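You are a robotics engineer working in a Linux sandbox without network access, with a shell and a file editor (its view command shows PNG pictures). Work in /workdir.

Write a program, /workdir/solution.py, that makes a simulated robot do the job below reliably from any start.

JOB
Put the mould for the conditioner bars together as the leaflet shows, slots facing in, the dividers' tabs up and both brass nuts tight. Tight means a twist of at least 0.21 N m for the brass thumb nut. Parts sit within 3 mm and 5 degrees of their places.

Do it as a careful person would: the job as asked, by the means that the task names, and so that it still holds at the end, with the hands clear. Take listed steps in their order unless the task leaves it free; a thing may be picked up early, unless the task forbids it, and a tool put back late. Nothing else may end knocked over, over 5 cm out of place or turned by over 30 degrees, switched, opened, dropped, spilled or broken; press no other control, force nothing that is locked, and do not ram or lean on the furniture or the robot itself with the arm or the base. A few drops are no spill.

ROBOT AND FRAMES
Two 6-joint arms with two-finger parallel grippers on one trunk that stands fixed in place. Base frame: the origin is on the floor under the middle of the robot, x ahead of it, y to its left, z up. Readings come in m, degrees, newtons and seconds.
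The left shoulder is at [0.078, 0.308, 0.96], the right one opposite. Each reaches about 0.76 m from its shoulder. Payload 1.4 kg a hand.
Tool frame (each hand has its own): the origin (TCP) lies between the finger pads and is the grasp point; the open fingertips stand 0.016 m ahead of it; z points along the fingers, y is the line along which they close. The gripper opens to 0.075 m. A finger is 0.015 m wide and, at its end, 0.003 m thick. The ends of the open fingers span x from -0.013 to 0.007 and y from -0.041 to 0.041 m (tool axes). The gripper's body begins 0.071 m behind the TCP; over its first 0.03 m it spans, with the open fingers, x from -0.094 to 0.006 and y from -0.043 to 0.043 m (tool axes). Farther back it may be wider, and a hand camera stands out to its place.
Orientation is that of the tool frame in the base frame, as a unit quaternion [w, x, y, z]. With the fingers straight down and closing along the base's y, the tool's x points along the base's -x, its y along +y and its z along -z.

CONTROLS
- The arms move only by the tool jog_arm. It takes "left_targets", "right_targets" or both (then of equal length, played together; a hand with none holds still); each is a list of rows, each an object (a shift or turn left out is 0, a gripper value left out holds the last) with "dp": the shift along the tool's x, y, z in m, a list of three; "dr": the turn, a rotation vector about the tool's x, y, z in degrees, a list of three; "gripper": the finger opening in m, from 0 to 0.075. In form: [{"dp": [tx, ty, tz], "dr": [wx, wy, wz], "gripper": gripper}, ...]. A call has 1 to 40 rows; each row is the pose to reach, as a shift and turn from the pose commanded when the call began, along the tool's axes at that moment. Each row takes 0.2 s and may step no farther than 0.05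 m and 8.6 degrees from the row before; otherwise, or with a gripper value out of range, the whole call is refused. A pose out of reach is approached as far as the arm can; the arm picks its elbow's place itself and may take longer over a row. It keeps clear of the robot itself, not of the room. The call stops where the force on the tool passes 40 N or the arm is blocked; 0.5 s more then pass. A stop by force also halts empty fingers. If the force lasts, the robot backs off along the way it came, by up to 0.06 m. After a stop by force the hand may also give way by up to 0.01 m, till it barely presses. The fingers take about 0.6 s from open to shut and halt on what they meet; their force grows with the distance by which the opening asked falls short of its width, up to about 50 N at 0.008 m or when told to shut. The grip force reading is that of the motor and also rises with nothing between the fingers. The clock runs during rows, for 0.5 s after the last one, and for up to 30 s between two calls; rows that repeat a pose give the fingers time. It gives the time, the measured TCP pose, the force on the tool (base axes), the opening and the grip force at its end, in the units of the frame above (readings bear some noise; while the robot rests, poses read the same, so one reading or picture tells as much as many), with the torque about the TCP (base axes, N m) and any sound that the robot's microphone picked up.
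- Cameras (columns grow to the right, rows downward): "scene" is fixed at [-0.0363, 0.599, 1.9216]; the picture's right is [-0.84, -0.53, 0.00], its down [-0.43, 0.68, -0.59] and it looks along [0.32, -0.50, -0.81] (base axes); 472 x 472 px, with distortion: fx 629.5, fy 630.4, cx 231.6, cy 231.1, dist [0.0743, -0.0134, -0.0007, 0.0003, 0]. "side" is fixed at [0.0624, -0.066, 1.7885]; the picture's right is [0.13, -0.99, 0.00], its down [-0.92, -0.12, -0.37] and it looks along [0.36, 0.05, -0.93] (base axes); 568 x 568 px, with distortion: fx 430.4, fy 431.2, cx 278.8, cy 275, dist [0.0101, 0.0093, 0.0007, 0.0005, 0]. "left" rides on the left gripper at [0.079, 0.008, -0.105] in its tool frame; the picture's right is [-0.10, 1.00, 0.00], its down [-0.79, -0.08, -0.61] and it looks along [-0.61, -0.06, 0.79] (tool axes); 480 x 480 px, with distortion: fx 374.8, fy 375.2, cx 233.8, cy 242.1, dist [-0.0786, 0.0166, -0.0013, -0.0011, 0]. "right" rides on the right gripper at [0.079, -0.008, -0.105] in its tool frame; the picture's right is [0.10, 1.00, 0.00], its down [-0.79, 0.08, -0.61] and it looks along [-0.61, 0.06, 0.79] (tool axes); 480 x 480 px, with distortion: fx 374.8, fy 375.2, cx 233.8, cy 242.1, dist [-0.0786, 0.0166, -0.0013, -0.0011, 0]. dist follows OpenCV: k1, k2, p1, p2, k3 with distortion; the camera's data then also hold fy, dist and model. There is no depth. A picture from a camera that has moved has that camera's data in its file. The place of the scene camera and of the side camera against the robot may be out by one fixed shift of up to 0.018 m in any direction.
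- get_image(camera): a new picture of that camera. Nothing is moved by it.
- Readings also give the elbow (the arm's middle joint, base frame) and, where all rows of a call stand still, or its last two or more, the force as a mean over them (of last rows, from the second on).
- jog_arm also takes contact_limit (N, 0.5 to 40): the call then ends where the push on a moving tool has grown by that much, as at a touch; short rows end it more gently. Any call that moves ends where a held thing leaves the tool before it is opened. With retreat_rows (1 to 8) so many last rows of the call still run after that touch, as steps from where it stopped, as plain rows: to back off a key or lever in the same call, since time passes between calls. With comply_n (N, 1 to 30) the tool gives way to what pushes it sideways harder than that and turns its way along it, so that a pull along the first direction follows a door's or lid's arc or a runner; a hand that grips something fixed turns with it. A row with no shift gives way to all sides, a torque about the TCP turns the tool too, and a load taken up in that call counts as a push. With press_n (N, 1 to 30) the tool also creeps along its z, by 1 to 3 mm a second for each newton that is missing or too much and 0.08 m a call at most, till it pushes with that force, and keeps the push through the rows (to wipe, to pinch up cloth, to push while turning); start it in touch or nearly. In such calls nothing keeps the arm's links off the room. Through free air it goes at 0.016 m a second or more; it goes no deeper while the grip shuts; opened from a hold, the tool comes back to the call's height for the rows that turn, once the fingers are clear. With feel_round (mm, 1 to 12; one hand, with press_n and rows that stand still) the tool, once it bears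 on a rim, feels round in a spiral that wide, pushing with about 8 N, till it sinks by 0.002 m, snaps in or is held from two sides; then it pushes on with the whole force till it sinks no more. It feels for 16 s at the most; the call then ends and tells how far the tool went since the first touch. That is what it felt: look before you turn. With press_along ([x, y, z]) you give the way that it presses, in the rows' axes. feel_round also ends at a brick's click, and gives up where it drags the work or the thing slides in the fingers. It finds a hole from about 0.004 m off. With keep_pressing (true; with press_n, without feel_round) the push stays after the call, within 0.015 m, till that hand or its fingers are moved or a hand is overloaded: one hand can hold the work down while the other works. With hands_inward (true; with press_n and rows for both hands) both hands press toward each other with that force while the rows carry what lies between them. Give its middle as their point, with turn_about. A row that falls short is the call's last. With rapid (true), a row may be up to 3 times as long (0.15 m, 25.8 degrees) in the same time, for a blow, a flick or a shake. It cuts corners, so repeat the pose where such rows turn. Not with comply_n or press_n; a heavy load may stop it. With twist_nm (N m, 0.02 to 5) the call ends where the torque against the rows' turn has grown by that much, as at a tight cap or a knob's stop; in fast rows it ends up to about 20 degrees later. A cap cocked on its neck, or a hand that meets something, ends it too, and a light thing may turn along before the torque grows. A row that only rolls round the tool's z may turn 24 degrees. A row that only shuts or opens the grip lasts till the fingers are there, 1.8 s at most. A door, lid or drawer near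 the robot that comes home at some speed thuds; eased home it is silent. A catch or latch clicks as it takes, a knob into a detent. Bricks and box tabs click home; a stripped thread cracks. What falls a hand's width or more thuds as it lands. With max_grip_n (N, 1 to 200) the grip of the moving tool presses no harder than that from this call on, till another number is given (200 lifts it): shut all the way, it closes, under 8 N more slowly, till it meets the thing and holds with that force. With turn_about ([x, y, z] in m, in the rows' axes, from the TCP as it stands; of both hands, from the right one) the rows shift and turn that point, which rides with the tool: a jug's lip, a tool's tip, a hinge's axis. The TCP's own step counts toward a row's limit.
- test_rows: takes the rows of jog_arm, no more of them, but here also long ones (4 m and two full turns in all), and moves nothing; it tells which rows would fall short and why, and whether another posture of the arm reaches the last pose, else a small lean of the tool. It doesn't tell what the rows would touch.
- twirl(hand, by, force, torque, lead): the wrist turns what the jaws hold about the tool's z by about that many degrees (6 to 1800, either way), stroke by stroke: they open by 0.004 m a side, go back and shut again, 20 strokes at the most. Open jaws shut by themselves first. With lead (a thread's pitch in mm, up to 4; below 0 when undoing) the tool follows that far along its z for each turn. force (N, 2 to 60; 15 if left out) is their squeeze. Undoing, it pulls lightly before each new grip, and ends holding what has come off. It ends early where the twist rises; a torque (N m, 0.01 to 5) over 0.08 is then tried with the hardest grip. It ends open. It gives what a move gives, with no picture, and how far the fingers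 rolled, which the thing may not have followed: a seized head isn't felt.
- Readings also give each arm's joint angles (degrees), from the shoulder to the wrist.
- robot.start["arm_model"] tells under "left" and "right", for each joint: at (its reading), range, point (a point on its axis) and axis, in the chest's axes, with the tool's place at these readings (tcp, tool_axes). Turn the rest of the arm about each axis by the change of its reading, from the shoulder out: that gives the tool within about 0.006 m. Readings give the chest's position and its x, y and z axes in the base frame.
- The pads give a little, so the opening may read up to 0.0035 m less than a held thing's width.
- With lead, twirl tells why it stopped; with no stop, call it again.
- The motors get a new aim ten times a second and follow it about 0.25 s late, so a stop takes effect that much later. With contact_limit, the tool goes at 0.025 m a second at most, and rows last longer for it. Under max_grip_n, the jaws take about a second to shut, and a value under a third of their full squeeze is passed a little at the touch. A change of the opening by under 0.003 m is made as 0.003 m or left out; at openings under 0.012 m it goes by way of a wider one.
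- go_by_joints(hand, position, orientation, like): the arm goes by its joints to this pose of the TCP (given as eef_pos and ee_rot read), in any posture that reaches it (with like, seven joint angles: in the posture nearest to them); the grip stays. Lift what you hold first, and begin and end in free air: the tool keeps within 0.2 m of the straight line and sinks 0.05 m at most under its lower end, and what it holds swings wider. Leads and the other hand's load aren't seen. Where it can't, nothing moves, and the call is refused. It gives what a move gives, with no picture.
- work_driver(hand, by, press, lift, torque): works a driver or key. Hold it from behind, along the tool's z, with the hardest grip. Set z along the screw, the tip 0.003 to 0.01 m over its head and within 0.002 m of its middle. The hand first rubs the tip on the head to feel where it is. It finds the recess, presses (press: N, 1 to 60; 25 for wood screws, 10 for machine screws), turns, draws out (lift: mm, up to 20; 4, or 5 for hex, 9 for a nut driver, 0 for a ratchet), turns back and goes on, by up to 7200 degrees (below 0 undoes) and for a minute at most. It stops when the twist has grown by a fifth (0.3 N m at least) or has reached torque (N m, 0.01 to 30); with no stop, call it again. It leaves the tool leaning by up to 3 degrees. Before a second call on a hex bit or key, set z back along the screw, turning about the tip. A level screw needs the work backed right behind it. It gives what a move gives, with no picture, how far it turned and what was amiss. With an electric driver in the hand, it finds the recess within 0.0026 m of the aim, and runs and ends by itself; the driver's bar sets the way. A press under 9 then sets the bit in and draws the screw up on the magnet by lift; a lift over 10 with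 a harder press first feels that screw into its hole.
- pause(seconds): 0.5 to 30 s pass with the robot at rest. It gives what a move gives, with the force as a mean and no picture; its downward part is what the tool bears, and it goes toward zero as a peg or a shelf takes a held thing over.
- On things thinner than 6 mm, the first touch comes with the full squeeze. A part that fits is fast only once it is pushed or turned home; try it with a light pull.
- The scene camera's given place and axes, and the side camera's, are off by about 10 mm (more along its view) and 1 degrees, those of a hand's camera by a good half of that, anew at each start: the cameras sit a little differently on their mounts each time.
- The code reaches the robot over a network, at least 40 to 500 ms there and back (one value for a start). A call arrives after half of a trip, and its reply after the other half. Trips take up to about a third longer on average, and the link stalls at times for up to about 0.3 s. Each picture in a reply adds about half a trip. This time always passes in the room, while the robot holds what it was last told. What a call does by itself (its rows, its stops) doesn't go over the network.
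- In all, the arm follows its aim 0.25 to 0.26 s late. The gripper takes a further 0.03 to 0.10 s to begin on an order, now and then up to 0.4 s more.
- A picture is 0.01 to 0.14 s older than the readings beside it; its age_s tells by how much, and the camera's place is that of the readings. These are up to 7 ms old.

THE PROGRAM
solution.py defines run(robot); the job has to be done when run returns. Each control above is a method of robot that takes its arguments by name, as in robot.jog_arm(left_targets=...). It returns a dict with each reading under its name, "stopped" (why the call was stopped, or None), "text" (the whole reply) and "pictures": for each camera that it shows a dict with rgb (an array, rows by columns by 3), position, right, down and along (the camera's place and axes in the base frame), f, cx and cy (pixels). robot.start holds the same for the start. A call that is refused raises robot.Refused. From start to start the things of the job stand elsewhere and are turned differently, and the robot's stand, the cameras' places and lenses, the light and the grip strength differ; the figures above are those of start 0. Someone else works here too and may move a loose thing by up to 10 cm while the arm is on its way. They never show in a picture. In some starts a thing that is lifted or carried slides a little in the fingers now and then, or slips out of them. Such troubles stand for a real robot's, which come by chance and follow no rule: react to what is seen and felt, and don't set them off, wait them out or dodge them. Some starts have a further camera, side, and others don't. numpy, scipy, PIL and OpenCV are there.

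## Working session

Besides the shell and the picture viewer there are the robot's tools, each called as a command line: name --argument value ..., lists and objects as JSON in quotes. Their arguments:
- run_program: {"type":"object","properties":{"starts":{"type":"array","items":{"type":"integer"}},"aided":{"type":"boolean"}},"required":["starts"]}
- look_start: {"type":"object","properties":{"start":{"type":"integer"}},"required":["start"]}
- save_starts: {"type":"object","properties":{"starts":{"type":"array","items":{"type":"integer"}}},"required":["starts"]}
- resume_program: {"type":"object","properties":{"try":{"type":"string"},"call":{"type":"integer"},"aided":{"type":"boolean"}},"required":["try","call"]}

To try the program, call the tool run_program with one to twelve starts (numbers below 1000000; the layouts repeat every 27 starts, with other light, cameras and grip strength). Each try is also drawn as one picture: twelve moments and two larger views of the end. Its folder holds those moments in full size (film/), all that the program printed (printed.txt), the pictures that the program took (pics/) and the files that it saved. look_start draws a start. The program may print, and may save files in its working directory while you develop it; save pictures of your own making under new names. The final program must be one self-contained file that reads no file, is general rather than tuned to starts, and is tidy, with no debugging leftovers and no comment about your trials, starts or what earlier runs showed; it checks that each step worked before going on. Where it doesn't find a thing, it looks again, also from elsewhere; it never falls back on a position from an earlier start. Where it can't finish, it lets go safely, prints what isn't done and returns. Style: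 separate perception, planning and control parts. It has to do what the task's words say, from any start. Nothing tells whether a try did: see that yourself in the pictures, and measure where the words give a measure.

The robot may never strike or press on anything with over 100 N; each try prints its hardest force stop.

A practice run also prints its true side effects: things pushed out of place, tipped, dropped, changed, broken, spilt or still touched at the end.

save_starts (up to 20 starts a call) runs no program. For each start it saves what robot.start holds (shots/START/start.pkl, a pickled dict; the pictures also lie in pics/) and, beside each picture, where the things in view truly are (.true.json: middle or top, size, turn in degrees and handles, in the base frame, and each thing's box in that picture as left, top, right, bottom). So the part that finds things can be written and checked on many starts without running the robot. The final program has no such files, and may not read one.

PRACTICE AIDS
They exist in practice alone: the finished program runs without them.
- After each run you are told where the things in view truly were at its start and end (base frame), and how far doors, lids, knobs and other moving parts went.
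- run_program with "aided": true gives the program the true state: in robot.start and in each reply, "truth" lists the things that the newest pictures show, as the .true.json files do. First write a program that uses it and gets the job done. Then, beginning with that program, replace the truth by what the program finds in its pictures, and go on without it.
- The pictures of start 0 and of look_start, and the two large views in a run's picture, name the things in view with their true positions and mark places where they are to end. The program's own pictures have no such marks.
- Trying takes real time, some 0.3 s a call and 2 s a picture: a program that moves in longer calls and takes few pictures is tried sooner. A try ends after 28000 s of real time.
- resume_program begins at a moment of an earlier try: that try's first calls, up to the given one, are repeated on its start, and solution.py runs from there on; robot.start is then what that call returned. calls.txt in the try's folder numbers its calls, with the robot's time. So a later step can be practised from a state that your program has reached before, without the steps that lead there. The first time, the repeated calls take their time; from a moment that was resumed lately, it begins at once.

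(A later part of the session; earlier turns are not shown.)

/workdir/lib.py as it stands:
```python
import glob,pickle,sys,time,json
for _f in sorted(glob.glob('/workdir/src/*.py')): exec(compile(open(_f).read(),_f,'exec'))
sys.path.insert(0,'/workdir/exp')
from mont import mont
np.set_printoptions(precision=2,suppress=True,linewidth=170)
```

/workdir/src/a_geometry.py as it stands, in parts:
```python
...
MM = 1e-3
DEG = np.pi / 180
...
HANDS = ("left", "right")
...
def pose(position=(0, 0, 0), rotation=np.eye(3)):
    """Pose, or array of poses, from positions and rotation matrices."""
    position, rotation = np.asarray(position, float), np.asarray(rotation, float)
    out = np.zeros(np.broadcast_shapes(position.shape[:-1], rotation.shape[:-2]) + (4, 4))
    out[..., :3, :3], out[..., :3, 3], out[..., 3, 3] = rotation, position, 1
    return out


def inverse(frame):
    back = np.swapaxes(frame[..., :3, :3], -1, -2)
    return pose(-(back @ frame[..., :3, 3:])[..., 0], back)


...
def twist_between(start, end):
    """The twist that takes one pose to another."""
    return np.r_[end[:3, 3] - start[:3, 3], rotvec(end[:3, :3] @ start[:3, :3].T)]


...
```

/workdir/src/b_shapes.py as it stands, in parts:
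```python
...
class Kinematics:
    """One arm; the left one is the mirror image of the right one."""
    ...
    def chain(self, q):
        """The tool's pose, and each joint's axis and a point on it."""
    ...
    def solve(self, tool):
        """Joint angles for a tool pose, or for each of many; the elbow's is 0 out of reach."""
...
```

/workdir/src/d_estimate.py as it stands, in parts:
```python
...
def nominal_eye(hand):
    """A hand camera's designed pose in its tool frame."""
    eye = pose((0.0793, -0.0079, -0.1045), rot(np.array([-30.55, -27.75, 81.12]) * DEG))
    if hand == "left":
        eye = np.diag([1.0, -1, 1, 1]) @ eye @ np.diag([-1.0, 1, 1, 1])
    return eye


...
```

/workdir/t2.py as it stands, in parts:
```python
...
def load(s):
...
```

run_program --starts '[3,5,8,10,12,13,14,17,18,20,25,26]'

```text
start 3: the program ran to its end; ended at 107 s after 58 calls; force stops 0; side effects: none; picture: runs/008_start3/film.png
truly, at the start (base frame, m): mould base middle [0.598, -0.169, 0.787], turned -102.0 degrees; slotted side middle [0.663, 0.175, 0.775], turned -86.0 degrees; end wall middle [0.636, -0.412, 0.771], turned -87.0 degrees; clamp bar middle [0.418, 0.031, 0.754], turned 100.0 degrees; slotted side middle [0.598, 0.17, 0.775], turned -86.0 degrees; end wall middle [0.639, -0.482, 0.771], turned -87.0 degrees; clamp bar middle [0.47, 0.135, 0.757], turned 90.0 degrees; pink divider middle [0.489, -0.379, 0.783], turned -87.0 degrees; pink divider middle [0.492, -0.429, 0.783], turned -87.0 degrees; pink divider middle [0.494, -0.479, 0.783], turned -87.0 degrees; pink divider middle [0.496, -0.529, 0.783], turned -87.0 degrees; pink divider middle [0.499, -0.579, 0.783], turned -87.0 degrees; brass thumb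 nut middle [0.555, 0.257, 0.758], turned -98.0 degrees; brass thumb nut middle [0.738, 0.219, 0.75], turned 21.0 degrees; folded teal t-shirt middle [0.603, 0.546, 0.769], turned -89.0 degrees; folded grey t-shirt middle [0.62, 0.551, 0.749], turned -91.0 degrees
truly, at the end (base frame, m): mould base middle [0.598, -0.169, 0.787], turned -102.0 degrees; slotted side middle [0.663, 0.175, 0.775], turned -86.0 degrees; end wall middle [0.636, -0.412, 0.771], turned -87.0 degrees; clamp bar middle [0.418, 0.031, 0.754], turned 100.0 degrees; slotted side middle [0.598, 0.17, 0.775], turned -86.0 degrees; end wall middle [0.639, -0.482, 0.771], turned -87.0 degrees; clamp bar middle [0.47, 0.135, 0.757], turned 90.0 degrees; pink divider middle [0.489, -0.379, 0.783], turned -87.0 degrees; pink divider middle [0.492, -0.429, 0.783], turned -87.0 degrees; pink divider middle [0.494, -0.479, 0.783], turned -87.0 degrees; pink divider middle [0.496, -0.529, 0.783], turned -87.0 degrees; pink divider middle [0.499, -0.579, 0.783], turned -87.0 degrees; brass thumb nut middle [0.555, 0.257, 0.758], turned -98.0 degrees; brass thumb nut middle [0.738, 0.219, 0.75], turned 21.0 degrees; parts board middle [0.554, -0.476, 0.751], turned -87.0 degrees; folded teal t-shirt middle [0.603, 0.546, 0.769], turned -89.0 degrees
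t 147.09491801261902 146.32348370552063 107.0

start 5: the program ran to its end; ended at 113 s after 58 calls; force stops 0; side effects: none; picture: runs/008_start5/film.png
truly, at the start (base frame, m): mould base middle [0.462, -0.054, 0.787], turned -158.0 degrees; slotted side middle [0.651, 0.083, 0.774], turned 79.0 degrees; end wall middle [0.565, -0.267, 0.771], turned -81.0 degrees; clamp bar middle [0.404, 0.308, 0.757], turned -83.0 degrees; slotted side middle [0.527, 0.323, 0.775], turned -98.0 degrees; end wall middle [0.576, -0.336, 0.771], turned -81.0 degrees; clamp bar middle [0.366, 0.224, 0.754], turned 111.0 degrees; pink divider middle [0.416, -0.25, 0.783], turned -81.0 degrees; pink divider middle [0.424, -0.299, 0.783], turned -81.0 degrees; pink divider middle [0.432, -0.349, 0.783], turned -81.0 degrees; pink divider middle [0.44, -0.398, 0.783], turned -81.0 degrees; pink divider middle [0.447, -0.447, 0.783], turned -81.0 degrees; brass thumb nut middle [0.523, 0.158, 0.758], turned -61.0 degrees; brass thumb nut middle [0.453, 0.265, 0.758], turned -131.0 degrees; parts board middle [0.485, 0.228, 0.744], turned -83.0 degrees; parts board middle [0.491, -0.339, 0.751], turned -81.0 degrees
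truly, at the end (base frame, m): mould base middle [0.462, -0.054, 0.787], turned -158.0 degrees; slotted side middle [0.651, 0.083, 0.774], turned 79.0 degrees; end wall middle [0.565, -0.267, 0.771], turned -81.0 degrees; clamp bar middle [0.404, 0.308, 0.757], turned -83.0 degrees; slotted side middle [0.527, 0.323, 0.775], turned -98.0 degrees; end wall middle [0.576, -0.336, 0.771], turned -81.0 degrees; clamp bar middle [0.366, 0.224, 0.754], turned 111.0 degrees; pink divider middle [0.416, -0.25, 0.783], turned -81.0 degrees; pink divider middle [0.424, -0.299, 0.783], turned -81.0 degrees; pink divider middle [0.432, -0.349, 0.783], turned -81.0 degrees; pink divider middle [0.44, -0.398, 0.783], turned -81.0 degrees; pink divider middle [0.447, -0.447, 0.783], turned -81.0 degrees; brass thumb nut middle [0.523, 0.158, 0.758], turned -61.0 degrees; brass thumb nut middle [0.453, 0.265, 0.758], turned -131.0 degrees; parts board middle [0.491, -0.339, 0.751], turned -81.0 degrees; folded teal t-shirt middle [0.554, 0.646, 0.769], turned -89.0 degrees
t 153.2180516719818 152.43791675567627 113.2

start 8: the program ran to its end; ended at 134 s after 58 calls; force stops 0; side effects: none; picture: runs/008_start8/film.png
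truly, at the start (base frame, m): mould base middle [0.562, -0.072, 0.787], turned 23.0 degrees; slotted side middle [0.664, 0.336, 0.775], turned -87.0 degrees; end wall middle [0.644, -0.347, 0.771], turned -96.0 degrees; clamp bar middle [0.415, 0.367, 0.754], turned 48.0 degrees; slotted side middle [0.607, 0.233, 0.775], turned 86.0 degrees; end wall middle [0.637, -0.417, 0.771], turned -96.0 degrees; clamp bar middle [0.515, 0.248, 0.757], turned -5.0 degrees; pink divider middle [0.504, -0.293, 0.783], turned -96.0 degrees; pink divider middle [0.499, -0.343, 0.783], turned -96.0 degrees; pink divider middle [0.494, -0.393, 0.783], turned -96.0 degrees; pink divider middle [0.489, -0.442, 0.783], turned -96.0 degrees; pink divider middle [0.484, -0.492, 0.783], turned -96.0 degrees; brass thumb nut middle [0.446, 0.238, 0.758], turned -12.0 degrees; brass thumb nut middle [0.386, 0.108, 0.753], turned -24.0 degrees; parts board middle [0.554, -0.398, 0.751], turned -96.0 degrees; parts board middle [0.548, 0.247, 0.744], turned -92.0 degrees
truly, at the end (base frame, m): mould base middle [0.562, -0.072, 0.787], turned 23.0 degrees; slotted side middle [0.664, 0.336, 0.775], turned -87.0 degrees; end wall middle [0.644, -0.347, 0.771], turned -96.0 degrees; clamp bar middle [0.415, 0.367, 0.754], turned 48.0 degrees; slotted side middle [0.607, 0.233, 0.775], turned 86.0 degrees; end wall middle [0.637, -0.417, 0.771], turned -96.0 degrees; clamp bar middle [0.515, 0.248, 0.757], turned -5.0 degrees; pink divider middle [0.504, -0.293, 0.783], turned -96.0 degrees; pink divider middle [0.499, -0.343, 0.783], turned -96.0 degrees; pink divider middle [0.494, -0.393, 0.783], turned -96.0 degrees; pink divider middle [0.489, -0.442, 0.783], turned -96.0 degrees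; pink divider middle [0.484, -0.492, 0.783], turned -96.0 degrees; brass thumb nut middle [0.446, 0.238, 0.758], turned -12.0 degrees; brass thumb nut middle [0.386, 0.108, 0.753], turned -24.0 degrees; parts board middle [0.554, -0.398, 0.751], turned -96.0 degrees; folded teal t-shirt middle [0.604, 0.646, 0.769], turned -89.0 degrees
t 178.62734007835388 177.8228154182434 133.6

start 10: the program ran to its end; ended at 104 s after 58 calls; force stops 0; side effects: none; picture: runs/008_start10/film.png
truly, at the start (base frame, m): mould base middle [0.61, -0.068, 0.787], turned 134.0 degrees; slotted side middle [0.702, 0.221, 0.775], turned -91.0 degrees; end wall middle [0.657, -0.299, 0.771], turned -87.0 degrees; clamp bar middle [0.508, 0.374, 0.754], turned 89.0 degrees; slotted side middle [0.621, 0.237, 0.775], turned 87.0 degrees; end wall middle [0.66, -0.369, 0.771], turned -87.0 degrees; clamp bar middle [0.477, 0.267, 0.757], turned 82.0 degrees; pink divider middle [0.51, -0.266, 0.783], turned -87.0 degrees; pink divider middle [0.512, -0.316, 0.783], turned -87.0 degrees; pink divider middle [0.515, -0.365, 0.783], turned -87.0 degrees; pink divider middle [0.517, -0.415, 0.783], turned -87.0 degrees; pink divider middle [0.519, -0.465, 0.783], turned -87.0 degrees; brass thumb nut middle [0.414, 0.18, 0.754], turned -95.0 degrees; brass thumb nut middle [0.52, 0.104, 0.758], turned 79.0 degrees; parts board middle [0.575, -0.363, 0.751], turned -87.0 degrees; parts board middle [0.587, 0.222, 0.744], turned -91.0 degrees
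truly, at the end (base frame, m): mould base middle [0.61, -0.068, 0.787], turned 134.0 degrees; slotted side middle [0.702, 0.221, 0.775], turned -91.0 degrees; end wall middle [0.657, -0.299, 0.771], turned -87.0 degrees; clamp bar middle [0.508, 0.374, 0.754], turned 89.0 degrees; slotted side middle [0.621, 0.237, 0.775], turned 87.0 degrees; end wall middle [0.66, -0.369, 0.771], turned -87.0 degrees; clamp bar middle [0.477, 0.267, 0.757], turned 82.0 degrees; pink divider middle [0.51, -0.266, 0.783], turned -87.0 degrees; pink divider middle [0.512, -0.316, 0.783], turned -87.0 degrees; pink divider middle [0.515, -0.365, 0.783], turned -87.0 degrees; pink divider middle [0.517, -0.415, 0.783], turned -87.0 degrees; pink divider middle [0.519, -0.465, 0.783], turned -87.0 degrees; brass thumb nut middle [0.414, 0.18, 0.754], turned -95.0 degrees; brass thumb nut middle [0.52, 0.104, 0.758], turned 79.0 degrees; parts board middle [0.575, -0.363, 0.751], turned -87.0 degrees; folded teal t-shirt middle [0.653, 0.646, 0.769], turned -89.0 degrees
t 141.76606011390686 140.99476051330566 103.7

start 12: the program ran to its end; ended at 104 s after 58 calls; force stops 0; side effects: none; picture: runs/008_start12/film.png
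truly, at the start (base frame, m): mould base middle [0.438, -0.019, 0.787], turned 33.0 degrees; slotted side middle [0.571, 0.288, 0.775], turned -87.0 degrees; end wall middle [0.545, -0.283, 0.771], turned -99.0 degrees; clamp bar middle [0.37, 0.419, 0.754], turned -57.0 degrees; slotted side middle [0.396, 0.283, 0.775], turned 179.0 degrees; end wall middle [0.534, -0.352, 0.771], turned -99.0 degrees; clamp bar middle [0.412, 0.2, 0.757], turned 171.0 degrees; pink divider middle [0.409, -0.22, 0.783], turned -99.0 degrees; pink divider middle [0.401, -0.269, 0.783], turned -99.0 degrees; pink divider middle [0.393, -0.319, 0.783], turned -99.0 degrees; pink divider middle [0.385, -0.368, 0.783], turned -99.0 degrees; pink divider middle [0.377, -0.417, 0.783], turned -99.0 degrees; brass thumb nut middle [0.61, 0.298, 0.758], turned 98.0 degrees; brass thumb nut middle [0.336, 0.152, 0.758], turned -14.0 degrees; parts board middle [0.452, -0.328, 0.751], turned -99.0 degrees; parts board middle [0.456, 0.281, 0.744], turned -87.0 degrees
truly, at the end (base frame, m): mould base middle [0.438, -0.019, 0.787], turned 33.0 degrees; slotted side middle [0.571, 0.288, 0.775], turned -87.0 degrees; end wall middle [0.545, -0.283, 0.771], turned -99.0 degrees; clamp bar middle [0.37, 0.419, 0.754], turned -57.0 degrees; slotted side middle [0.396, 0.283, 0.775], turned 179.0 degrees; end wall middle [0.534, -0.352, 0.771], turned -99.0 degrees; clamp bar middle [0.412, 0.2, 0.757], turned 171.0 degrees; pink divider middle [0.409, -0.22, 0.783], turned -99.0 degrees; pink divider middle [0.401, -0.269, 0.783], turned -99.0 degrees; pink divider middle [0.393, -0.319, 0.783], turned -99.0 degrees; pink divider middle [0.385, -0.368, 0.783], turned -99.0 degrees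; pink divider middle [0.377, -0.417, 0.783], turned -99.0 degrees; brass thumb nut middle [0.61, 0.298, 0.758], turned 98.0 degrees; brass thumb nut middle [0.336, 0.152, 0.758], turned -14.0 degrees; parts board middle [0.452, -0.328, 0.751], turned -99.0 degrees; parts board middle [0.456, 0.281, 0.744], turned -87.0 degrees
t 144.10711526870728 143.30131888389587 104.2

start 13: the program ran to its end; ended at 106 s after 58 calls; force stops 0; side effects: none; picture: runs/008_start13/film.png
truly, at the start (base frame, m): mould base middle [0.457, -0.065, 0.787], turned 26.0 degrees; slotted side middle [0.617, 0.198, 0.751], turned -84.0 degrees; end wall middle [0.516, -0.316, 0.771], turned -77.0 degrees; clamp bar middle [0.401, 0.33, 0.757], turned -100.0 degrees; slotted side middle [0.47, 0.227, 0.775], turned -94.0 degrees; end wall middle [0.532, -0.385, 0.771], turned -77.0 degrees; clamp bar middle [0.351, 0.25, 0.757], turned -94.0 degrees; pink divider middle [0.366, -0.309, 0.783], turned -77.0 degrees; pink divider middle [0.377, -0.358, 0.783], turned -77.0 degrees; pink divider middle [0.388, -0.407, 0.783], turned -77.0 degrees; pink divider middle [0.399, -0.455, 0.783], turned -77.0 degrees; pink divider middle [0.41, -0.504, 0.783], turned -77.0 degrees; brass thumb nut middle [0.35, 0.084, 0.75], turned -143.0 degrees; brass thumb nut middle [0.512, 0.134, 0.758], turned -148.0 degrees; parts board middle [0.42, 0.231, 0.744], turned -94.0 degrees; parts board middle [0.447, -0.393, 0.751], turned -77.0 degrees
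truly, at the end (base frame, m): mould base middle [0.457, -0.065, 0.787], turned 26.0 degrees; slotted side middle [0.617, 0.198, 0.751], turned -84.0 degrees; end wall middle [0.516, -0.316, 0.771], turned -77.0 degrees; clamp bar middle [0.401, 0.33, 0.757], turned -100.0 degrees; slotted side middle [0.47, 0.227, 0.775], turned -94.0 degrees; end wall middle [0.532, -0.385, 0.771], turned -77.0 degrees; clamp bar middle [0.351, 0.25, 0.757], turned -94.0 degrees; pink divider middle [0.366, -0.309, 0.783], turned -77.0 degrees; pink divider middle [0.377, -0.358, 0.783], turned -77.0 degrees; pink divider middle [0.388, -0.407, 0.783], turned -77.0 degrees; pink divider middle [0.399, -0.455, 0.783], turned -77.0 degrees; pink divider middle [0.41, -0.504, 0.783], turned -77.0 degrees; brass thumb nut middle [0.35, 0.084, 0.75], turned -143.0 degrees; brass thumb nut middle [0.512, 0.134, 0.758], turned -148.0 degrees; parts board middle [0.447, -0.393, 0.751], turned -77.0 degrees; folded teal t-shirt middle [0.503, 0.646, 0.769], turned -89.0 degrees
t 144.32748770713806 143.54318761825562 105.9

start 14: the program ran to its end; ended at 121 s after 58 calls; force stops 0; side effects: none; picture: runs/008_start14/film.png
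truly, at the start (base frame, m): mould base middle [0.518, -0.226, 0.787], turned -179.0 degrees; slotted side middle [0.671, 0.087, 0.775], turned 107.0 degrees; end wall middle [0.633, -0.469, 0.771], turned -94.0 degrees; clamp bar middle [0.479, 0.213, 0.754], turned 67.0 degrees; slotted side middle [0.396, 0.132, 0.755], turned 92.0 degrees; end wall middle [0.629, -0.539, 0.771], turned -94.0 degrees; clamp bar middle [0.428, -0.06, 0.754], turned 11.0 degrees; pink divider middle [0.491, -0.42, 0.783], turned -94.0 degrees; pink divider middle [0.488, -0.47, 0.783], turned -94.0 degrees; pink divider middle [0.485, -0.52, 0.783], turned -94.0 degrees; pink divider middle [0.482, -0.57, 0.783], turned -94.0 degrees; pink divider middle [0.479, -0.62, 0.783], turned -94.0 degrees; brass thumb nut middle [0.557, -0.017, 0.758], turned 147.0 degrees; brass thumb nut middle [0.507, 0.043, 0.758], turned 150.0 degrees; folded teal t-shirt middle [0.604, 0.496, 0.769], turned -89.0 degrees; folded grey t-shirt middle [0.621, 0.501, 0.749], turned -91.0 degrees
truly, at the end (base frame, m): mould base middle [0.518, -0.226, 0.787], turned -179.0 degrees; slotted side middle [0.671, 0.087, 0.775], turned 107.0 degrees; end wall middle [0.633, -0.469, 0.771], turned -94.0 degrees; clamp bar middle [0.479, 0.213, 0.754], turned 67.0 degrees; slotted side middle [0.396, 0.132, 0.755], turned 92.0 degrees; end wall middle [0.629, -0.539, 0.771], turned -94.0 degrees; clamp bar middle [0.428, -0.06, 0.754], turned 11.0 degrees; pink divider middle [0.491, -0.42, 0.783], turned -94.0 degrees; pink divider middle [0.488, -0.47, 0.783], turned -94.0 degrees; pink divider middle [0.485, -0.52, 0.783], turned -94.0 degrees; pink divider middle [0.482, -0.57, 0.783], turned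 -94.0 degrees; pink divider middle [0.479, -0.62, 0.783], turned -94.0 degrees; brass thumb nut middle [0.557, -0.017, 0.758], turned 147.0 degrees; brass thumb nut middle [0.507, 0.043, 0.758], turned 150.0 degrees; parts board middle [0.545, -0.524, 0.751], turned -94.0 degrees; folded teal t-shirt middle [0.604, 0.496, 0.769], turned -89.0 degrees
t 159.8520450592041 159.0980703830719 121.0

start 17: the program ran to its end; ended at 107 s after 58 calls; force stops 0; side effects: none; picture: runs/008_start17/film.png
truly, at the start (base frame, m): mould base middle [0.508, -0.166, 0.787], turned -154.0 degrees; slotted side middle [0.613, 0.154, 0.775], turned -91.0 degrees; end wall middle [0.571, -0.384, 0.771], turned -91.0 degrees; clamp bar middle [0.35, 0.084, 0.757], turned 24.0 degrees; slotted side middle [0.537, 0.245, 0.775], turned 88.0 degrees; end wall middle [0.571, -0.454, 0.771], turned -91.0 degrees; clamp bar middle [0.453, 0.122, 0.757], turned 17.0 degrees; pink divider middle [0.427, -0.343, 0.783], turned -91.0 degrees; pink divider middle [0.426, -0.393, 0.783], turned -91.0 degrees; pink divider middle [0.426, -0.443, 0.783], turned -91.0 degrees; pink divider middle [0.425, -0.493, 0.783], turned -91.0 degrees; pink divider middle [0.425, -0.543, 0.783], turned -91.0 degrees; brass thumb nut middle [0.661, 0.056, 0.752], turned 12.0 degrees; brass thumb nut middle [0.693, 0.157, 0.75], turned -13.0 degrees; folded teal t-shirt middle [0.554, 0.546, 0.769], turned -89.0 degrees; folded grey t-shirt middle [0.571, 0.551, 0.749], turned -91.0 degrees
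truly, at the end (base frame, m): mould base middle [0.508, -0.166, 0.787], turned -154.0 degrees; slotted side middle [0.613, 0.154, 0.775], turned -91.0 degrees; end wall middle [0.571, -0.384, 0.771], turned -91.0 degrees; clamp bar middle [0.35, 0.084, 0.757], turned 24.0 degrees; slotted side middle [0.537, 0.245, 0.775], turned 88.0 degrees; end wall middle [0.571, -0.454, 0.771], turned -91.0 degrees; clamp bar middle [0.453, 0.122, 0.757], turned 17.0 degrees; pink divider middle [0.427, -0.343, 0.783], turned -91.0 degrees; pink divider middle [0.426, -0.393, 0.783], turned -91.0 degrees; pink divider middle [0.426, -0.443, 0.783], turned -91.0 degrees; pink divider middle [0.425, -0.493, 0.783], turned -91.0 degrees; pink divider middle [0.425, -0.543, 0.783], turned -91.0 degrees; brass thumb nut middle [0.661, 0.056, 0.752], turned 12.0 degrees; brass thumb nut middle [0.693, 0.157, 0.75], turned -13.0 degrees; parts board middle [0.486, -0.444, 0.751], turned -91.0 degrees; folded teal t-shirt middle [0.554, 0.546, 0.769], turned -89.0 degrees
t 144.44878339767456 143.6458170413971 106.5

start 18: the program ran to its end; ended at 104 s after 58 calls; force stops 0; side effects: none; picture: runs/008_start18/film.png
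truly, at the start (base frame, m): mould base middle [0.555, -0.012, 0.787], turned 161.0 degrees; slotted side middle [0.671, 0.367, 0.775], turned -87.0 degrees; end wall middle [0.639, -0.308, 0.771], turned -100.0 degrees; clamp bar middle [0.481, 0.414, 0.757], turned -106.0 degrees; slotted side middle [0.595, 0.275, 0.775], turned -90.0 degrees; end wall middle [0.627, -0.377, 0.771], turned -100.0 degrees; clamp bar middle [0.384, 0.281, 0.754], turned -155.0 degrees; pink divider middle [0.503, -0.244, 0.783], turned -100.0 degrees; pink divider middle [0.494, -0.293, 0.783], turned -100.0 degrees; pink divider middle [0.486, -0.342, 0.783], turned -100.0 degrees; pink divider middle [0.477, -0.392, 0.783], turned -100.0 degrees; pink divider middle [0.469, -0.441, 0.783], turned -100.0 degrees; brass thumb nut middle [0.437, 0.123, 0.754], turned 177.0 degrees; brass thumb nut middle [0.505, 0.169, 0.758], turned 22.0 degrees; parts board middle [0.545, -0.353, 0.751], turned -100.0 degrees; parts board middle [0.545, 0.275, 0.744], turned -90.0 degrees
truly, at the end (base frame, m): mould base middle [0.555, -0.012, 0.787], turned 161.0 degrees; slotted side middle [0.671, 0.367, 0.775], turned -87.0 degrees; end wall middle [0.639, -0.308, 0.771], turned -100.0 degrees; clamp bar middle [0.481, 0.414, 0.757], turned -106.0 degrees; slotted side middle [0.595, 0.275, 0.775], turned -90.0 degrees; end wall middle [0.627, -0.377, 0.771], turned -100.0 degrees; clamp bar middle [0.384, 0.281, 0.754], turned -155.0 degrees; pink divider middle [0.503, -0.244, 0.783], turned -100.0 degrees; pink divider middle [0.494, -0.293, 0.783], turned -100.0 degrees; pink divider middle [0.486, -0.342, 0.783], turned -100.0 degrees; pink divider middle [0.477, -0.392, 0.783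], turned -100.0 degrees; pink divider middle [0.469, -0.441, 0.783], turned -100.0 degrees; brass thumb nut middle [0.437, 0.123, 0.754], turned 177.0 degrees; brass thumb nut middle [0.505, 0.169, 0.758], turned 22.0 degrees; parts board middle [0.545, -0.353, 0.751], turned -100.0 degrees; parts board middle [0.545, 0.275, 0.744], turned -90.0 degrees
t 142.33219528198242 141.55061435699463 104.1

start 20: the program ran to its end; ended at 103 s after 58 calls; force stops 0; side effects: none; picture: runs/008_start20/film.png
truly, at the start (base frame, m): mould base middle [0.465, -0.021, 0.787], turned 83.0 degrees; slotted side middle [0.626, 0.385, 0.775], turned 95.0 degrees; end wall middle [0.563, -0.256, 0.771], turned -85.0 degrees; clamp bar middle [0.466, 0.398, 0.757], turned 70.0 degrees; slotted side middle [0.58, 0.366, 0.775], turned 98.0 degrees; end wall middle [0.569, -0.325, 0.771], turned -85.0 degrees; clamp bar middle [0.352, 0.297, 0.754], turned 143.0 degrees; pink divider middle [0.415, -0.229, 0.783], turned -85.0 degrees; pink divider middle [0.419, -0.278, 0.783], turned -85.0 degrees; pink divider middle [0.424, -0.328, 0.783], turned -85.0 degrees; pink divider middle [0.428, -0.378, 0.783], turned -85.0 degrees; pink divider middle [0.433, -0.428, 0.783], turned -85.0 degrees; brass thumb nut middle [0.357, 0.162, 0.752], turned -71.0 degrees; brass thumb nut middle [0.424, 0.173, 0.758], turned 24.0 degrees; parts board middle [0.509, 0.304, 0.744], turned -85.0 degrees; parts board middle [0.483, -0.323, 0.751], turned -85.0 degrees
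truly, at the end (base frame, m): mould base middle [0.465, -0.021, 0.787], turned 83.0 degrees; slotted side middle [0.626, 0.385, 0.775], turned 95.0 degrees; end wall middle [0.563, -0.256, 0.771], turned -85.0 degrees; clamp bar middle [0.466, 0.398, 0.757], turned 70.0 degrees; slotted side middle [0.58, 0.366, 0.775], turned 98.0 degrees; end wall middle [0.569, -0.325, 0.771], turned -85.0 degrees; clamp bar middle [0.352, 0.297, 0.754], turned 143.0 degrees; pink divider middle [0.415, -0.229, 0.783], turned -85.0 degrees; pink divider middle [0.419, -0.278, 0.783], turned -85.0 degrees; pink divider middle [0.424, -0.328, 0.783], turned -85.0 degrees; pink divider middle [0.428, -0.378, 0.783], turned -85.0 degrees; pink divider middle [0.433, -0.428, 0.783], turned -85.0 degrees; brass thumb nut middle [0.357, 0.162, 0.752], turned -71.0 degrees; brass thumb nut middle [0.424, 0.173, 0.758], turned 24.0 degrees; parts board middle [0.483, -0.323, 0.751], turned -85.0 degrees; parts board middle [0.509, 0.304, 0.744], turned -85.0 degrees
t 145.39214158058167 144.587726354599 103.2

start 25: the program ran to its end; ended at 102 s after 58 calls; force stops 0; side effects: none; picture: runs/008_start25/film.png
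truly, at the start (base frame, m): mould base middle [0.61, -0.008, 0.787], turned -27.0 degrees; slotted side middle [0.744, 0.262, 0.775], turned 84.0 degrees; end wall middle [0.665, -0.276, 0.771], turned -93.0 degrees; clamp bar middle [0.551, 0.177, 0.757], turned -103.0 degrees; slotted side middle [0.648, 0.279, 0.775], turned -87.0 degrees; end wall middle [0.661, -0.346, 0.771], turned -93.0 degrees; clamp bar middle [0.43, 0.243, 0.754], turned 3.0 degrees; pink divider middle [0.522, -0.228, 0.783], turned -93.0 degrees; pink divider middle [0.519, -0.278, 0.783], turned -93.0 degrees; pink divider middle [0.517, -0.328, 0.783], turned -93.0 degrees; pink divider middle [0.514, -0.378, 0.783], turned -93.0 degrees; pink divider middle [0.511, -0.428, 0.783], turned -93.0 degrees; brass thumb nut middle [0.523, 0.424, 0.754], turned 21.0 degrees; brass thumb nut middle [0.55, 0.272, 0.758], turned -1.0 degrees; parts board middle [0.577, -0.331, 0.751], turned -93.0 degrees; parts board middle [0.598, 0.276, 0.744], turned -87.0 degrees
truly, at the end (base frame, m): mould base middle [0.61, -0.008, 0.787], turned -27.0 degrees; slotted side middle [0.744, 0.262, 0.775], turned 84.0 degrees; end wall middle [0.665, -0.276, 0.771], turned -93.0 degrees; clamp bar middle [0.551, 0.177, 0.757], turned -103.0 degrees; slotted side middle [0.648, 0.279, 0.775], turned -87.0 degrees; end wall middle [0.661, -0.346, 0.771], turned -93.0 degrees; clamp bar middle [0.43, 0.243, 0.754], turned 3.0 degrees; pink divider middle [0.522, -0.228, 0.783], turned -93.0 degrees; pink divider middle [0.519, -0.278, 0.783], turned -93.0 degrees; pink divider middle [0.517, -0.328, 0.783], turned -93.0 degrees; pink divider middle [0.514, -0.378, 0.783], turned -93.0 degrees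; pink divider middle [0.511, -0.428, 0.783], turned -93.0 degrees; brass thumb nut middle [0.523, 0.424, 0.754], turned 21.0 degrees; brass thumb nut middle [0.55, 0.272, 0.758], turned -1.0 degrees; parts board middle [0.577, -0.331, 0.751], turned -93.0 degrees; parts board middle [0.598, 0.276, 0.744], turned -87.0 degrees
t 139.6501805782318 138.8463249206543 102.0

start 26: the program ran to its end; ended at 118 s after 58 calls; force stops 0; side effects: none; picture: runs/008_start26/film.png
truly, at the start (base frame, m): mould base middle [0.444, -0.205, 0.787], turned 0.0 degrees; slotted side middle [0.568, 0.18, 0.775], turned -79.0 degrees; end wall middle [0.512, -0.369, 0.771], turned -87.0 degrees; clamp bar middle [0.371, 0.251, 0.754], turned 12.0 degrees; slotted side middle [0.471, 0.205, 0.775], turned 96.0 degrees; end wall middle [0.516, -0.439, 0.771], turned -87.0 degrees; clamp bar middle [0.357, 0.134, 0.757], turned -86.0 degrees; pink divider middle [0.365, -0.337, 0.783], turned -87.0 degrees; pink divider middle [0.368, -0.387, 0.783], turned -87.0 degrees; pink divider middle [0.37, -0.437, 0.783], turned -87.0 degrees; pink divider middle [0.373, -0.487, 0.783], turned -87.0 degrees; pink divider middle [0.376, -0.537, 0.783], turned -87.0 degrees; brass thumb nut middle [0.273, -0.016, 0.753], turned -129.0 degrees; brass thumb nut middle [0.432, 0.001, 0.758], turned -42.0 degrees; parts board middle [0.428, 0.125, 0.744], turned -86.0 degrees; parts board middle [0.43, -0.434, 0.751], turned -87.0 degrees
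truly, at the end (base frame, m): mould base middle [0.444, -0.205, 0.787], turned 0.0 degrees; slotted side middle [0.568, 0.18, 0.775], turned -79.0 degrees; end wall middle [0.512, -0.369, 0.771], turned -87.0 degrees; clamp bar middle [0.371, 0.251, 0.754], turned 12.0 degrees; slotted side middle [0.471, 0.205, 0.775], turned 96.0 degrees; end wall middle [0.516, -0.439, 0.771], turned -87.0 degrees; clamp bar middle [0.357, 0.134, 0.757], turned -86.0 degrees; pink divider middle [0.365, -0.337, 0.783], turned -87.0 degrees; pink divider middle [0.368, -0.387, 0.783], turned -87.0 degrees; pink divider middle [0.37, -0.437, 0.783], turned -87.0 degrees; pink divider middle [0.373, -0.487, 0.783], turned -87.0 degrees; pink divider middle [0.376, -0.537, 0.783], turned -87.0 degrees; brass thumb nut middle [0.273, -0.016, 0.753], turned -129.0 degrees; brass thumb nut middle [0.432, 0.001, 0.758], turned -42.0 degrees; parts board middle [0.43, -0.434, 0.751], turned -87.0 degrees; folded teal t-shirt middle [0.504, 0.546, 0.769], turned -89.0 degrees
t 160.21019387245178 159.41555905342102 117.4
```

```bash
cd /workdir && cat > t9.py <<'E'
from dev import *
SS=[3,5,8,10,12,13,14,17,18,20,25,26]
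def rd(k,h,reply):
    joints = np.delete(reply[f"{h}_joint angles"], 2) * DEG
    tool, axes, points = k.chain(joints);lever = np.cross(axes, tool[:3, 3] - points)
    miss = np.array(reply[f"{h}_eef_pos"]) - tool[:3, 3]
    return joints + lever @ np.linalg.solve(lever.T @ lever + 0.01 * np.eye(3), miss),joints,miss
def given(sh): return pose(sh["position"], np.column_stack([sh["right"], sh["down"], sh["along"]]))
if __name__=='__main__':
  for s in SS[:6]:
    M,PP=pickle.load(open(f'runs/008_start{s}/x.pkl','rb'))
    for h in HANDS:
        k=Kinematics(h);D=[];D2=[];ey=[];ms=[]
        for p in PP:
            if p[0]!=h: continue
            D.append((p[2]-p[5])/DEG);G=given(p[4]['pictures'][h])
            ey.append(twist_between(nominal_eye(h),inverse(k.tool(p[5]))@G)/np.r_[[MM]*3,[DEG]*3]);ms.append(rd(k,h,p[6])[2]/MM)
            if len(p)>7: D2.append((rd(k,h,p[7])[0]-p[5])/DEG)
        print(s,h[0],'pic-jog sd',np.std(D,0),'pause-jog',abs(np.array(D2)).max(0),'eye',np.median(ey,0),np.std(ey,0).max().round(2),'miss',np.mean(ms,0),np.std(ms,0))
  print(PP[0][4]['pictures']['left'].keys(),PP[0][6]['text'])
E
python3 t9.py
```

```text
3 l pic-jog sd [0.03 0.09 0.14 0.07 0.03 0.05] pause-jog [0.01 0.03 0.04 0.02 0.   0.  ] eye [ 0.4  -0.05 -0.2   0.03  0.08  0.1 ] 0.34 miss [-0.04 -0.02 -0.17] [0.18 0.25 0.39]
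3 r pic-jog sd [0.06 0.09 0.16 0.06 0.05 0.04] pause-jog [0.   0.02 0.06 0.04 0.   0.  ] eye [ 0.49  0.67 -0.07  0.    0.07  0.03] 0.49 miss [-0.03 -0.03 -0.05] [0.29 0.29 0.3 ]
5 l pic-jog sd [0.03 0.08 0.13 0.06 0.04 0.04] pause-jog [0.02 0.02 0.05 0.04 0.01 0.01] eye [-0.22  0.2  -0.09  0.03  0.   -0.07] 0.35 miss [ 0.01  0.02 -0.22] [0.22 0.19 0.18]
5 r pic-jog sd [0.07 0.1  0.23 0.12 0.05 0.06] pause-jog [0.03 0.03 0.39 0.03 0.01 0.  ] eye [-0.93  0.53  0.22 -0.    0.03 -0.11] 0.63 miss [ 0.14 -0.05 -0.07] [0.23 0.23 0.21]
8 l pic-jog sd [0.03 0.09 0.17 0.07 0.03 0.05] pause-jog [0.01 0.02 0.06 0.16 0.   0.  ] eye [ 0.13 -0.35 -0.16  0.02 -0.03  0.09] 0.36 miss [ 0.08  0.04 -0.11] [0.17 0.25 0.19]
8 r pic-jog sd [0.07 0.09 0.23 0.11 0.07 0.09] pause-jog [0.01 0.01 0.01 0.01 0.   0.  ] eye [ 0.59  0.42 -0.2  -0.02 -0.01 -0.  ] 0.71 miss [-0.01  0.12 -0.23] [0.22 0.19 0.27]
10 l pic-jog sd [0.04 0.08 0.15 0.08 0.03 0.05] pause-jog [0.01 0.02 0.03 0.05 0.   0.  ] eye [ 0.14 -0.45 -0.18  0.03 -0.02  0.05] 0.35 miss [ 0.11  0.1  -0.05] [0.17 0.22 0.23]
10 r pic-jog sd [0.07 0.11 0.24 0.15 0.03 0.06] pause-jog [0.04 0.01 0.02 0.13 0.02 0.  ] eye [ 0.91  0.1  -0.19  0.   -0.   -0.02] 0.8 miss [ 0.14  0.08 -0.11] [0.18 0.22 0.31]
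12 l pic-jog sd [0.05 0.09 0.17 0.09 0.03 0.06] pause-jog [0.01 0.02 0.06 0.04 0.   0.  ] eye [-0.4  -0.31 -0.02 -0.   -0.04  0.08] 0.32 miss [-0.07 -0.02 -0.09] [0.16 0.22 0.3 ]
12 r pic-jog sd [0.04 0.14 0.26 0.12 0.05 0.06] pause-jog [0.01 0.02 0.06 0.03 0.   0.11] eye [-0.4  -0.8   0.04 -0.05 -0.05  0.05] 0.76 miss [-0.01  0.04 -0.06] [0.19 0.25 0.29]
13 l pic-jog sd [0.04 0.07 0.15 0.11 0.05 0.05] pause-jog [0.03 0.01 0.02 0.01 0.04 0.01] eye [-0.5  -0.2   0.04 -0.03  0.03  0.06] 0.29 miss [ 0.07 -0.07 -0.03] [0.15 0.24 0.31]
13 r pic-jog sd [0.05 0.16 0.24 0.14 0.05 0.05] pause-jog [0.01 0.03 0.05 0.04 0.   0.01] eye [-0.76 -0.55  0.25 -0.09 -0.01 -0.04] 0.65 miss [ 0.04 -0.02 -0.05] [0.2  0.21 0.25]
dict_keys(['position', 'right', 'down', 'along', 'f', 'cx', 'cy', 'fy', 'dist', 'model', 'age_s', 'rgb']) time_s: 9.8
left_eef_pos: [0.3465, 0.4233, 0.9533]
left_ee_rot: [0.007, -0.204, 0.979, -0.006]
left_contact_force: [0.2, -0.1, -0.7]
left_moment: [-0.02, -0.04, -0.02]
left_grip_width: 0.075
left_grip_force: 0.1
left_joint angles: [-23.8, 18.0, 0.0, 89.6, 71.7, 89.1, -0.1]
left_elbow: [0.1529, 0.341, 1.2112]
right_eef_pos: [0.2888, -0.4956, 0.9711]
right_ee_rot: [-0.003, 0.088, 0.996, -0.002]
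right_contact_force: [1.3, 0.1, 0.3]
right_moment: [0.03, -0.03, 0.05]
right_grip_width: 0.075
right_grip_force: 0.0
right_joint angles: [-36.6, 15.0, 0.0, 89.6, 75.5, 90.4, -26.5]
right_elbow: [0.1309, -0.3528, 1.2151]
left joints allow a turn about the tool's z of: [120.0, -120.0]
chest position: [-0.0, 0.0001, 0.9601]
chest axes: [[1.0, 0.0, 0.0], [0.0, 1.0, 0.0], [0.0, 0.0, 1.0]]
```

```bash
cd /workdir && cat > t10.py <<'E'
from t9 import *
M,PP=pickle.load(open(f'runs/008_start10/x.pkl','rb'))
for h in HANDS:
    k=Kinematics(h);A=[];b=[]
    for p in PP:
        if p[0]!=h: continue
        G=given(p[4]['pictures'][h]);T=k.tool(p[5]);w,x,y,z=p[6][h+'_ee_rot'];Tr=pose(p[6][h+'_eef_pos'],Rotation.from_quat([x,y,z,w]).as_matrix())
        u=np.r_[[MM]*3,[DEG]*3];d=twist_between(T@nominal_eye(h),G)/u
        print(h[0],(p[5]/DEG).round(),'tool',twist_between(nominal_eye(h),inverse(T)@G)/u,'world',d[:3],'rot',(twist_between(T,Tr)/u)[3:])
E
python3 t10.py
```

```text
l [-24.  19.  89.  72.  89.  -0.] tool [ 0.49 -0.32  0.11  0.02 -0.08  0.11] world [-0.32 -0.49 -0.11] rot [ 0.02 -0.03 -0.08]
l [-22.  43.  54.  76.  90.   1.] tool [ 0.33 -0.25  0.19  0.05 -0.02  0.07] world [-0.18 -0.35 -0.24] rot [0.06 0.   0.02]
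l [-19.  42.  64.  44.  93. -91.] tool [-0.53 -0.6  -0.37 -0.01  0.01  0.08] world [-0.49 -0.73  0.  ] rot [0.11 0.03 0.08]
l [ 21.  50.  47.  57.  92. -75.] tool [-0.66 -0.42 -0.2   0.   -0.04  0.01] world [-0.54 -0.59  0.06] rot [-0.04 -0.03  0.03]
l [ 3. 47. 47. 76. 90.  9.] tool [ 0.09 -0.55 -0.35  0.09 -0.07  0.08] world [-0.09 -0.55  0.35] rot [ 0.04 -0.02 -0.01]
l [-7. 45. 58. 49. 88. 86.] tool [ 0.02  0.38 -0.47  0.06  0.08  0.07] world [-0.56 -0.04  0.24] rot [-0.05 -0.02 -0.05]
l [37. 45. 59. 46. 87. 91.] tool [ 0.33 -0.13 -0.16  0.01  0.05 -0.01] world [-0.17 -0.28  0.22] rot [0.02 0.13 0.1 ]
l [47. 41. 60. 76. 90. 64.] tool [ 0.48 -0.49 -0.02  0.06 -0.02  0.04] world [-0.31 -0.61  0.04] rot [ 0.02 -0.06  0.04]
l [36. 43. 53. 73. 90. -0.] tool [ 0.18 -0.71 -0.25  0.06  0.03  0.01] world [-0.6  -0.45  0.21] rot [-0.03 -0.09  0.08]
l [43. 22. 85. 73. 90.  9.] tool [ 0.02 -0.65  0.04 -0.   -0.02  0.13] world [-0.37 -0.53 -0.04] rot [-0.01  0.   -0.07]
l [ 29.   5. 112.  51.  91. -17.] tool [-0.03 -0.62 -0.22  0.02 -0.01  0.03] world [-0.46 -0.44  0.17] rot [-0.   -0.02  0.05]
l [ 5. 16. 93. 71. 90. -0.] tool [ 0.33 -0.42  0.06  0.03 -0.06  0.01] world [-0.37 -0.39 -0.05] rot [-0.02 -0.    0.  ]
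r [-23.  18.  89.  71.  90.  -0.] tool [ 1.02 -0.32 -0.11  0.05 -0.07  0.03] world [-1.06  0.11  0.09] rot [-0.05  0.06  0.02]
r [-22.  43.  54.  76.  90.   0.] tool [ 1.13 -0.15 -0.26  0.01 -0.06 -0.  ] world [-1.12  0.3   0.11] rot [ 0.11 -0.03 -0.02]
r [-19.  42.  64.  44.  93. -91.] tool [ 0.47  1.43 -0.34  0.01  0.05  0.01] world [-1.49  0.01 -0.4 ] rot [ 0.07 -0.06 -0.03]
r [ 21.  50.  47.  57.  91. -75.] tool [-0.44  1.26 -0.69 -0.01  0.07 -0.09] world [-1.48  0.25  0.12] rot [-0.03  0.    0.07]
r [ 3. 47. 46. 77. 90.  9.] tool [ 1.16  0.13 -0.08  0.02 -0.01 -0.03] world [-1.14  0.25 -0.12] rot [ 0.04 -0.    0.08]
r [-7. 45. 58. 49. 88. 85.] tool [-0.05 -0.97 -0.67 -0.08 -0.03 -0.02] world [-1.17 -0.    0.14] rot [0.04 0.04 0.03]
r [37. 44. 59. 46. 87. 91.] tool [ 0.51 -0.94 -0.63 -0.01 -0.03 -0.02] world [-1.2  -0.3   0.09] rot [0.1  0.09 0.03]
r [47. 41. 61. 76. 90. 64.] tool [ 1.16 -0.41  0.    0.    0.02 -0.05] world [-1.23 -0.04 -0.04] rot [-0.    0.04  0.  ]
r [36. 43. 53. 73. 90.  0.] tool [ 0.68  1.09  0.09 -0.02  0.01  0.02] world [-1.17  0.51 -0.21] rot [ 0.13 -0.   -0.01]
r [43. 23. 84. 73. 90.  9.] tool [ 1.18  0.82 -0.28  0.06  0.07 -0.04] world [-1.44  0.02  0.26] rot [-0.    0.11  0.09]
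r [ 29.   5. 112.  51.  91. -17.] tool [ 0.87  0.87 -0.12 -0.01  0.06 -0.05] world [-1.23 -0.02 -0.13] rot [-0.04  0.14 -0.01]
r [ 5. 17. 93. 71. 90.  0.] tool [ 0.94  0.08 -0.06  0.   -0.05  0.01] world [-0.95  0.    0.07] rot [ 0.04 -0.02 -0.  ]
```

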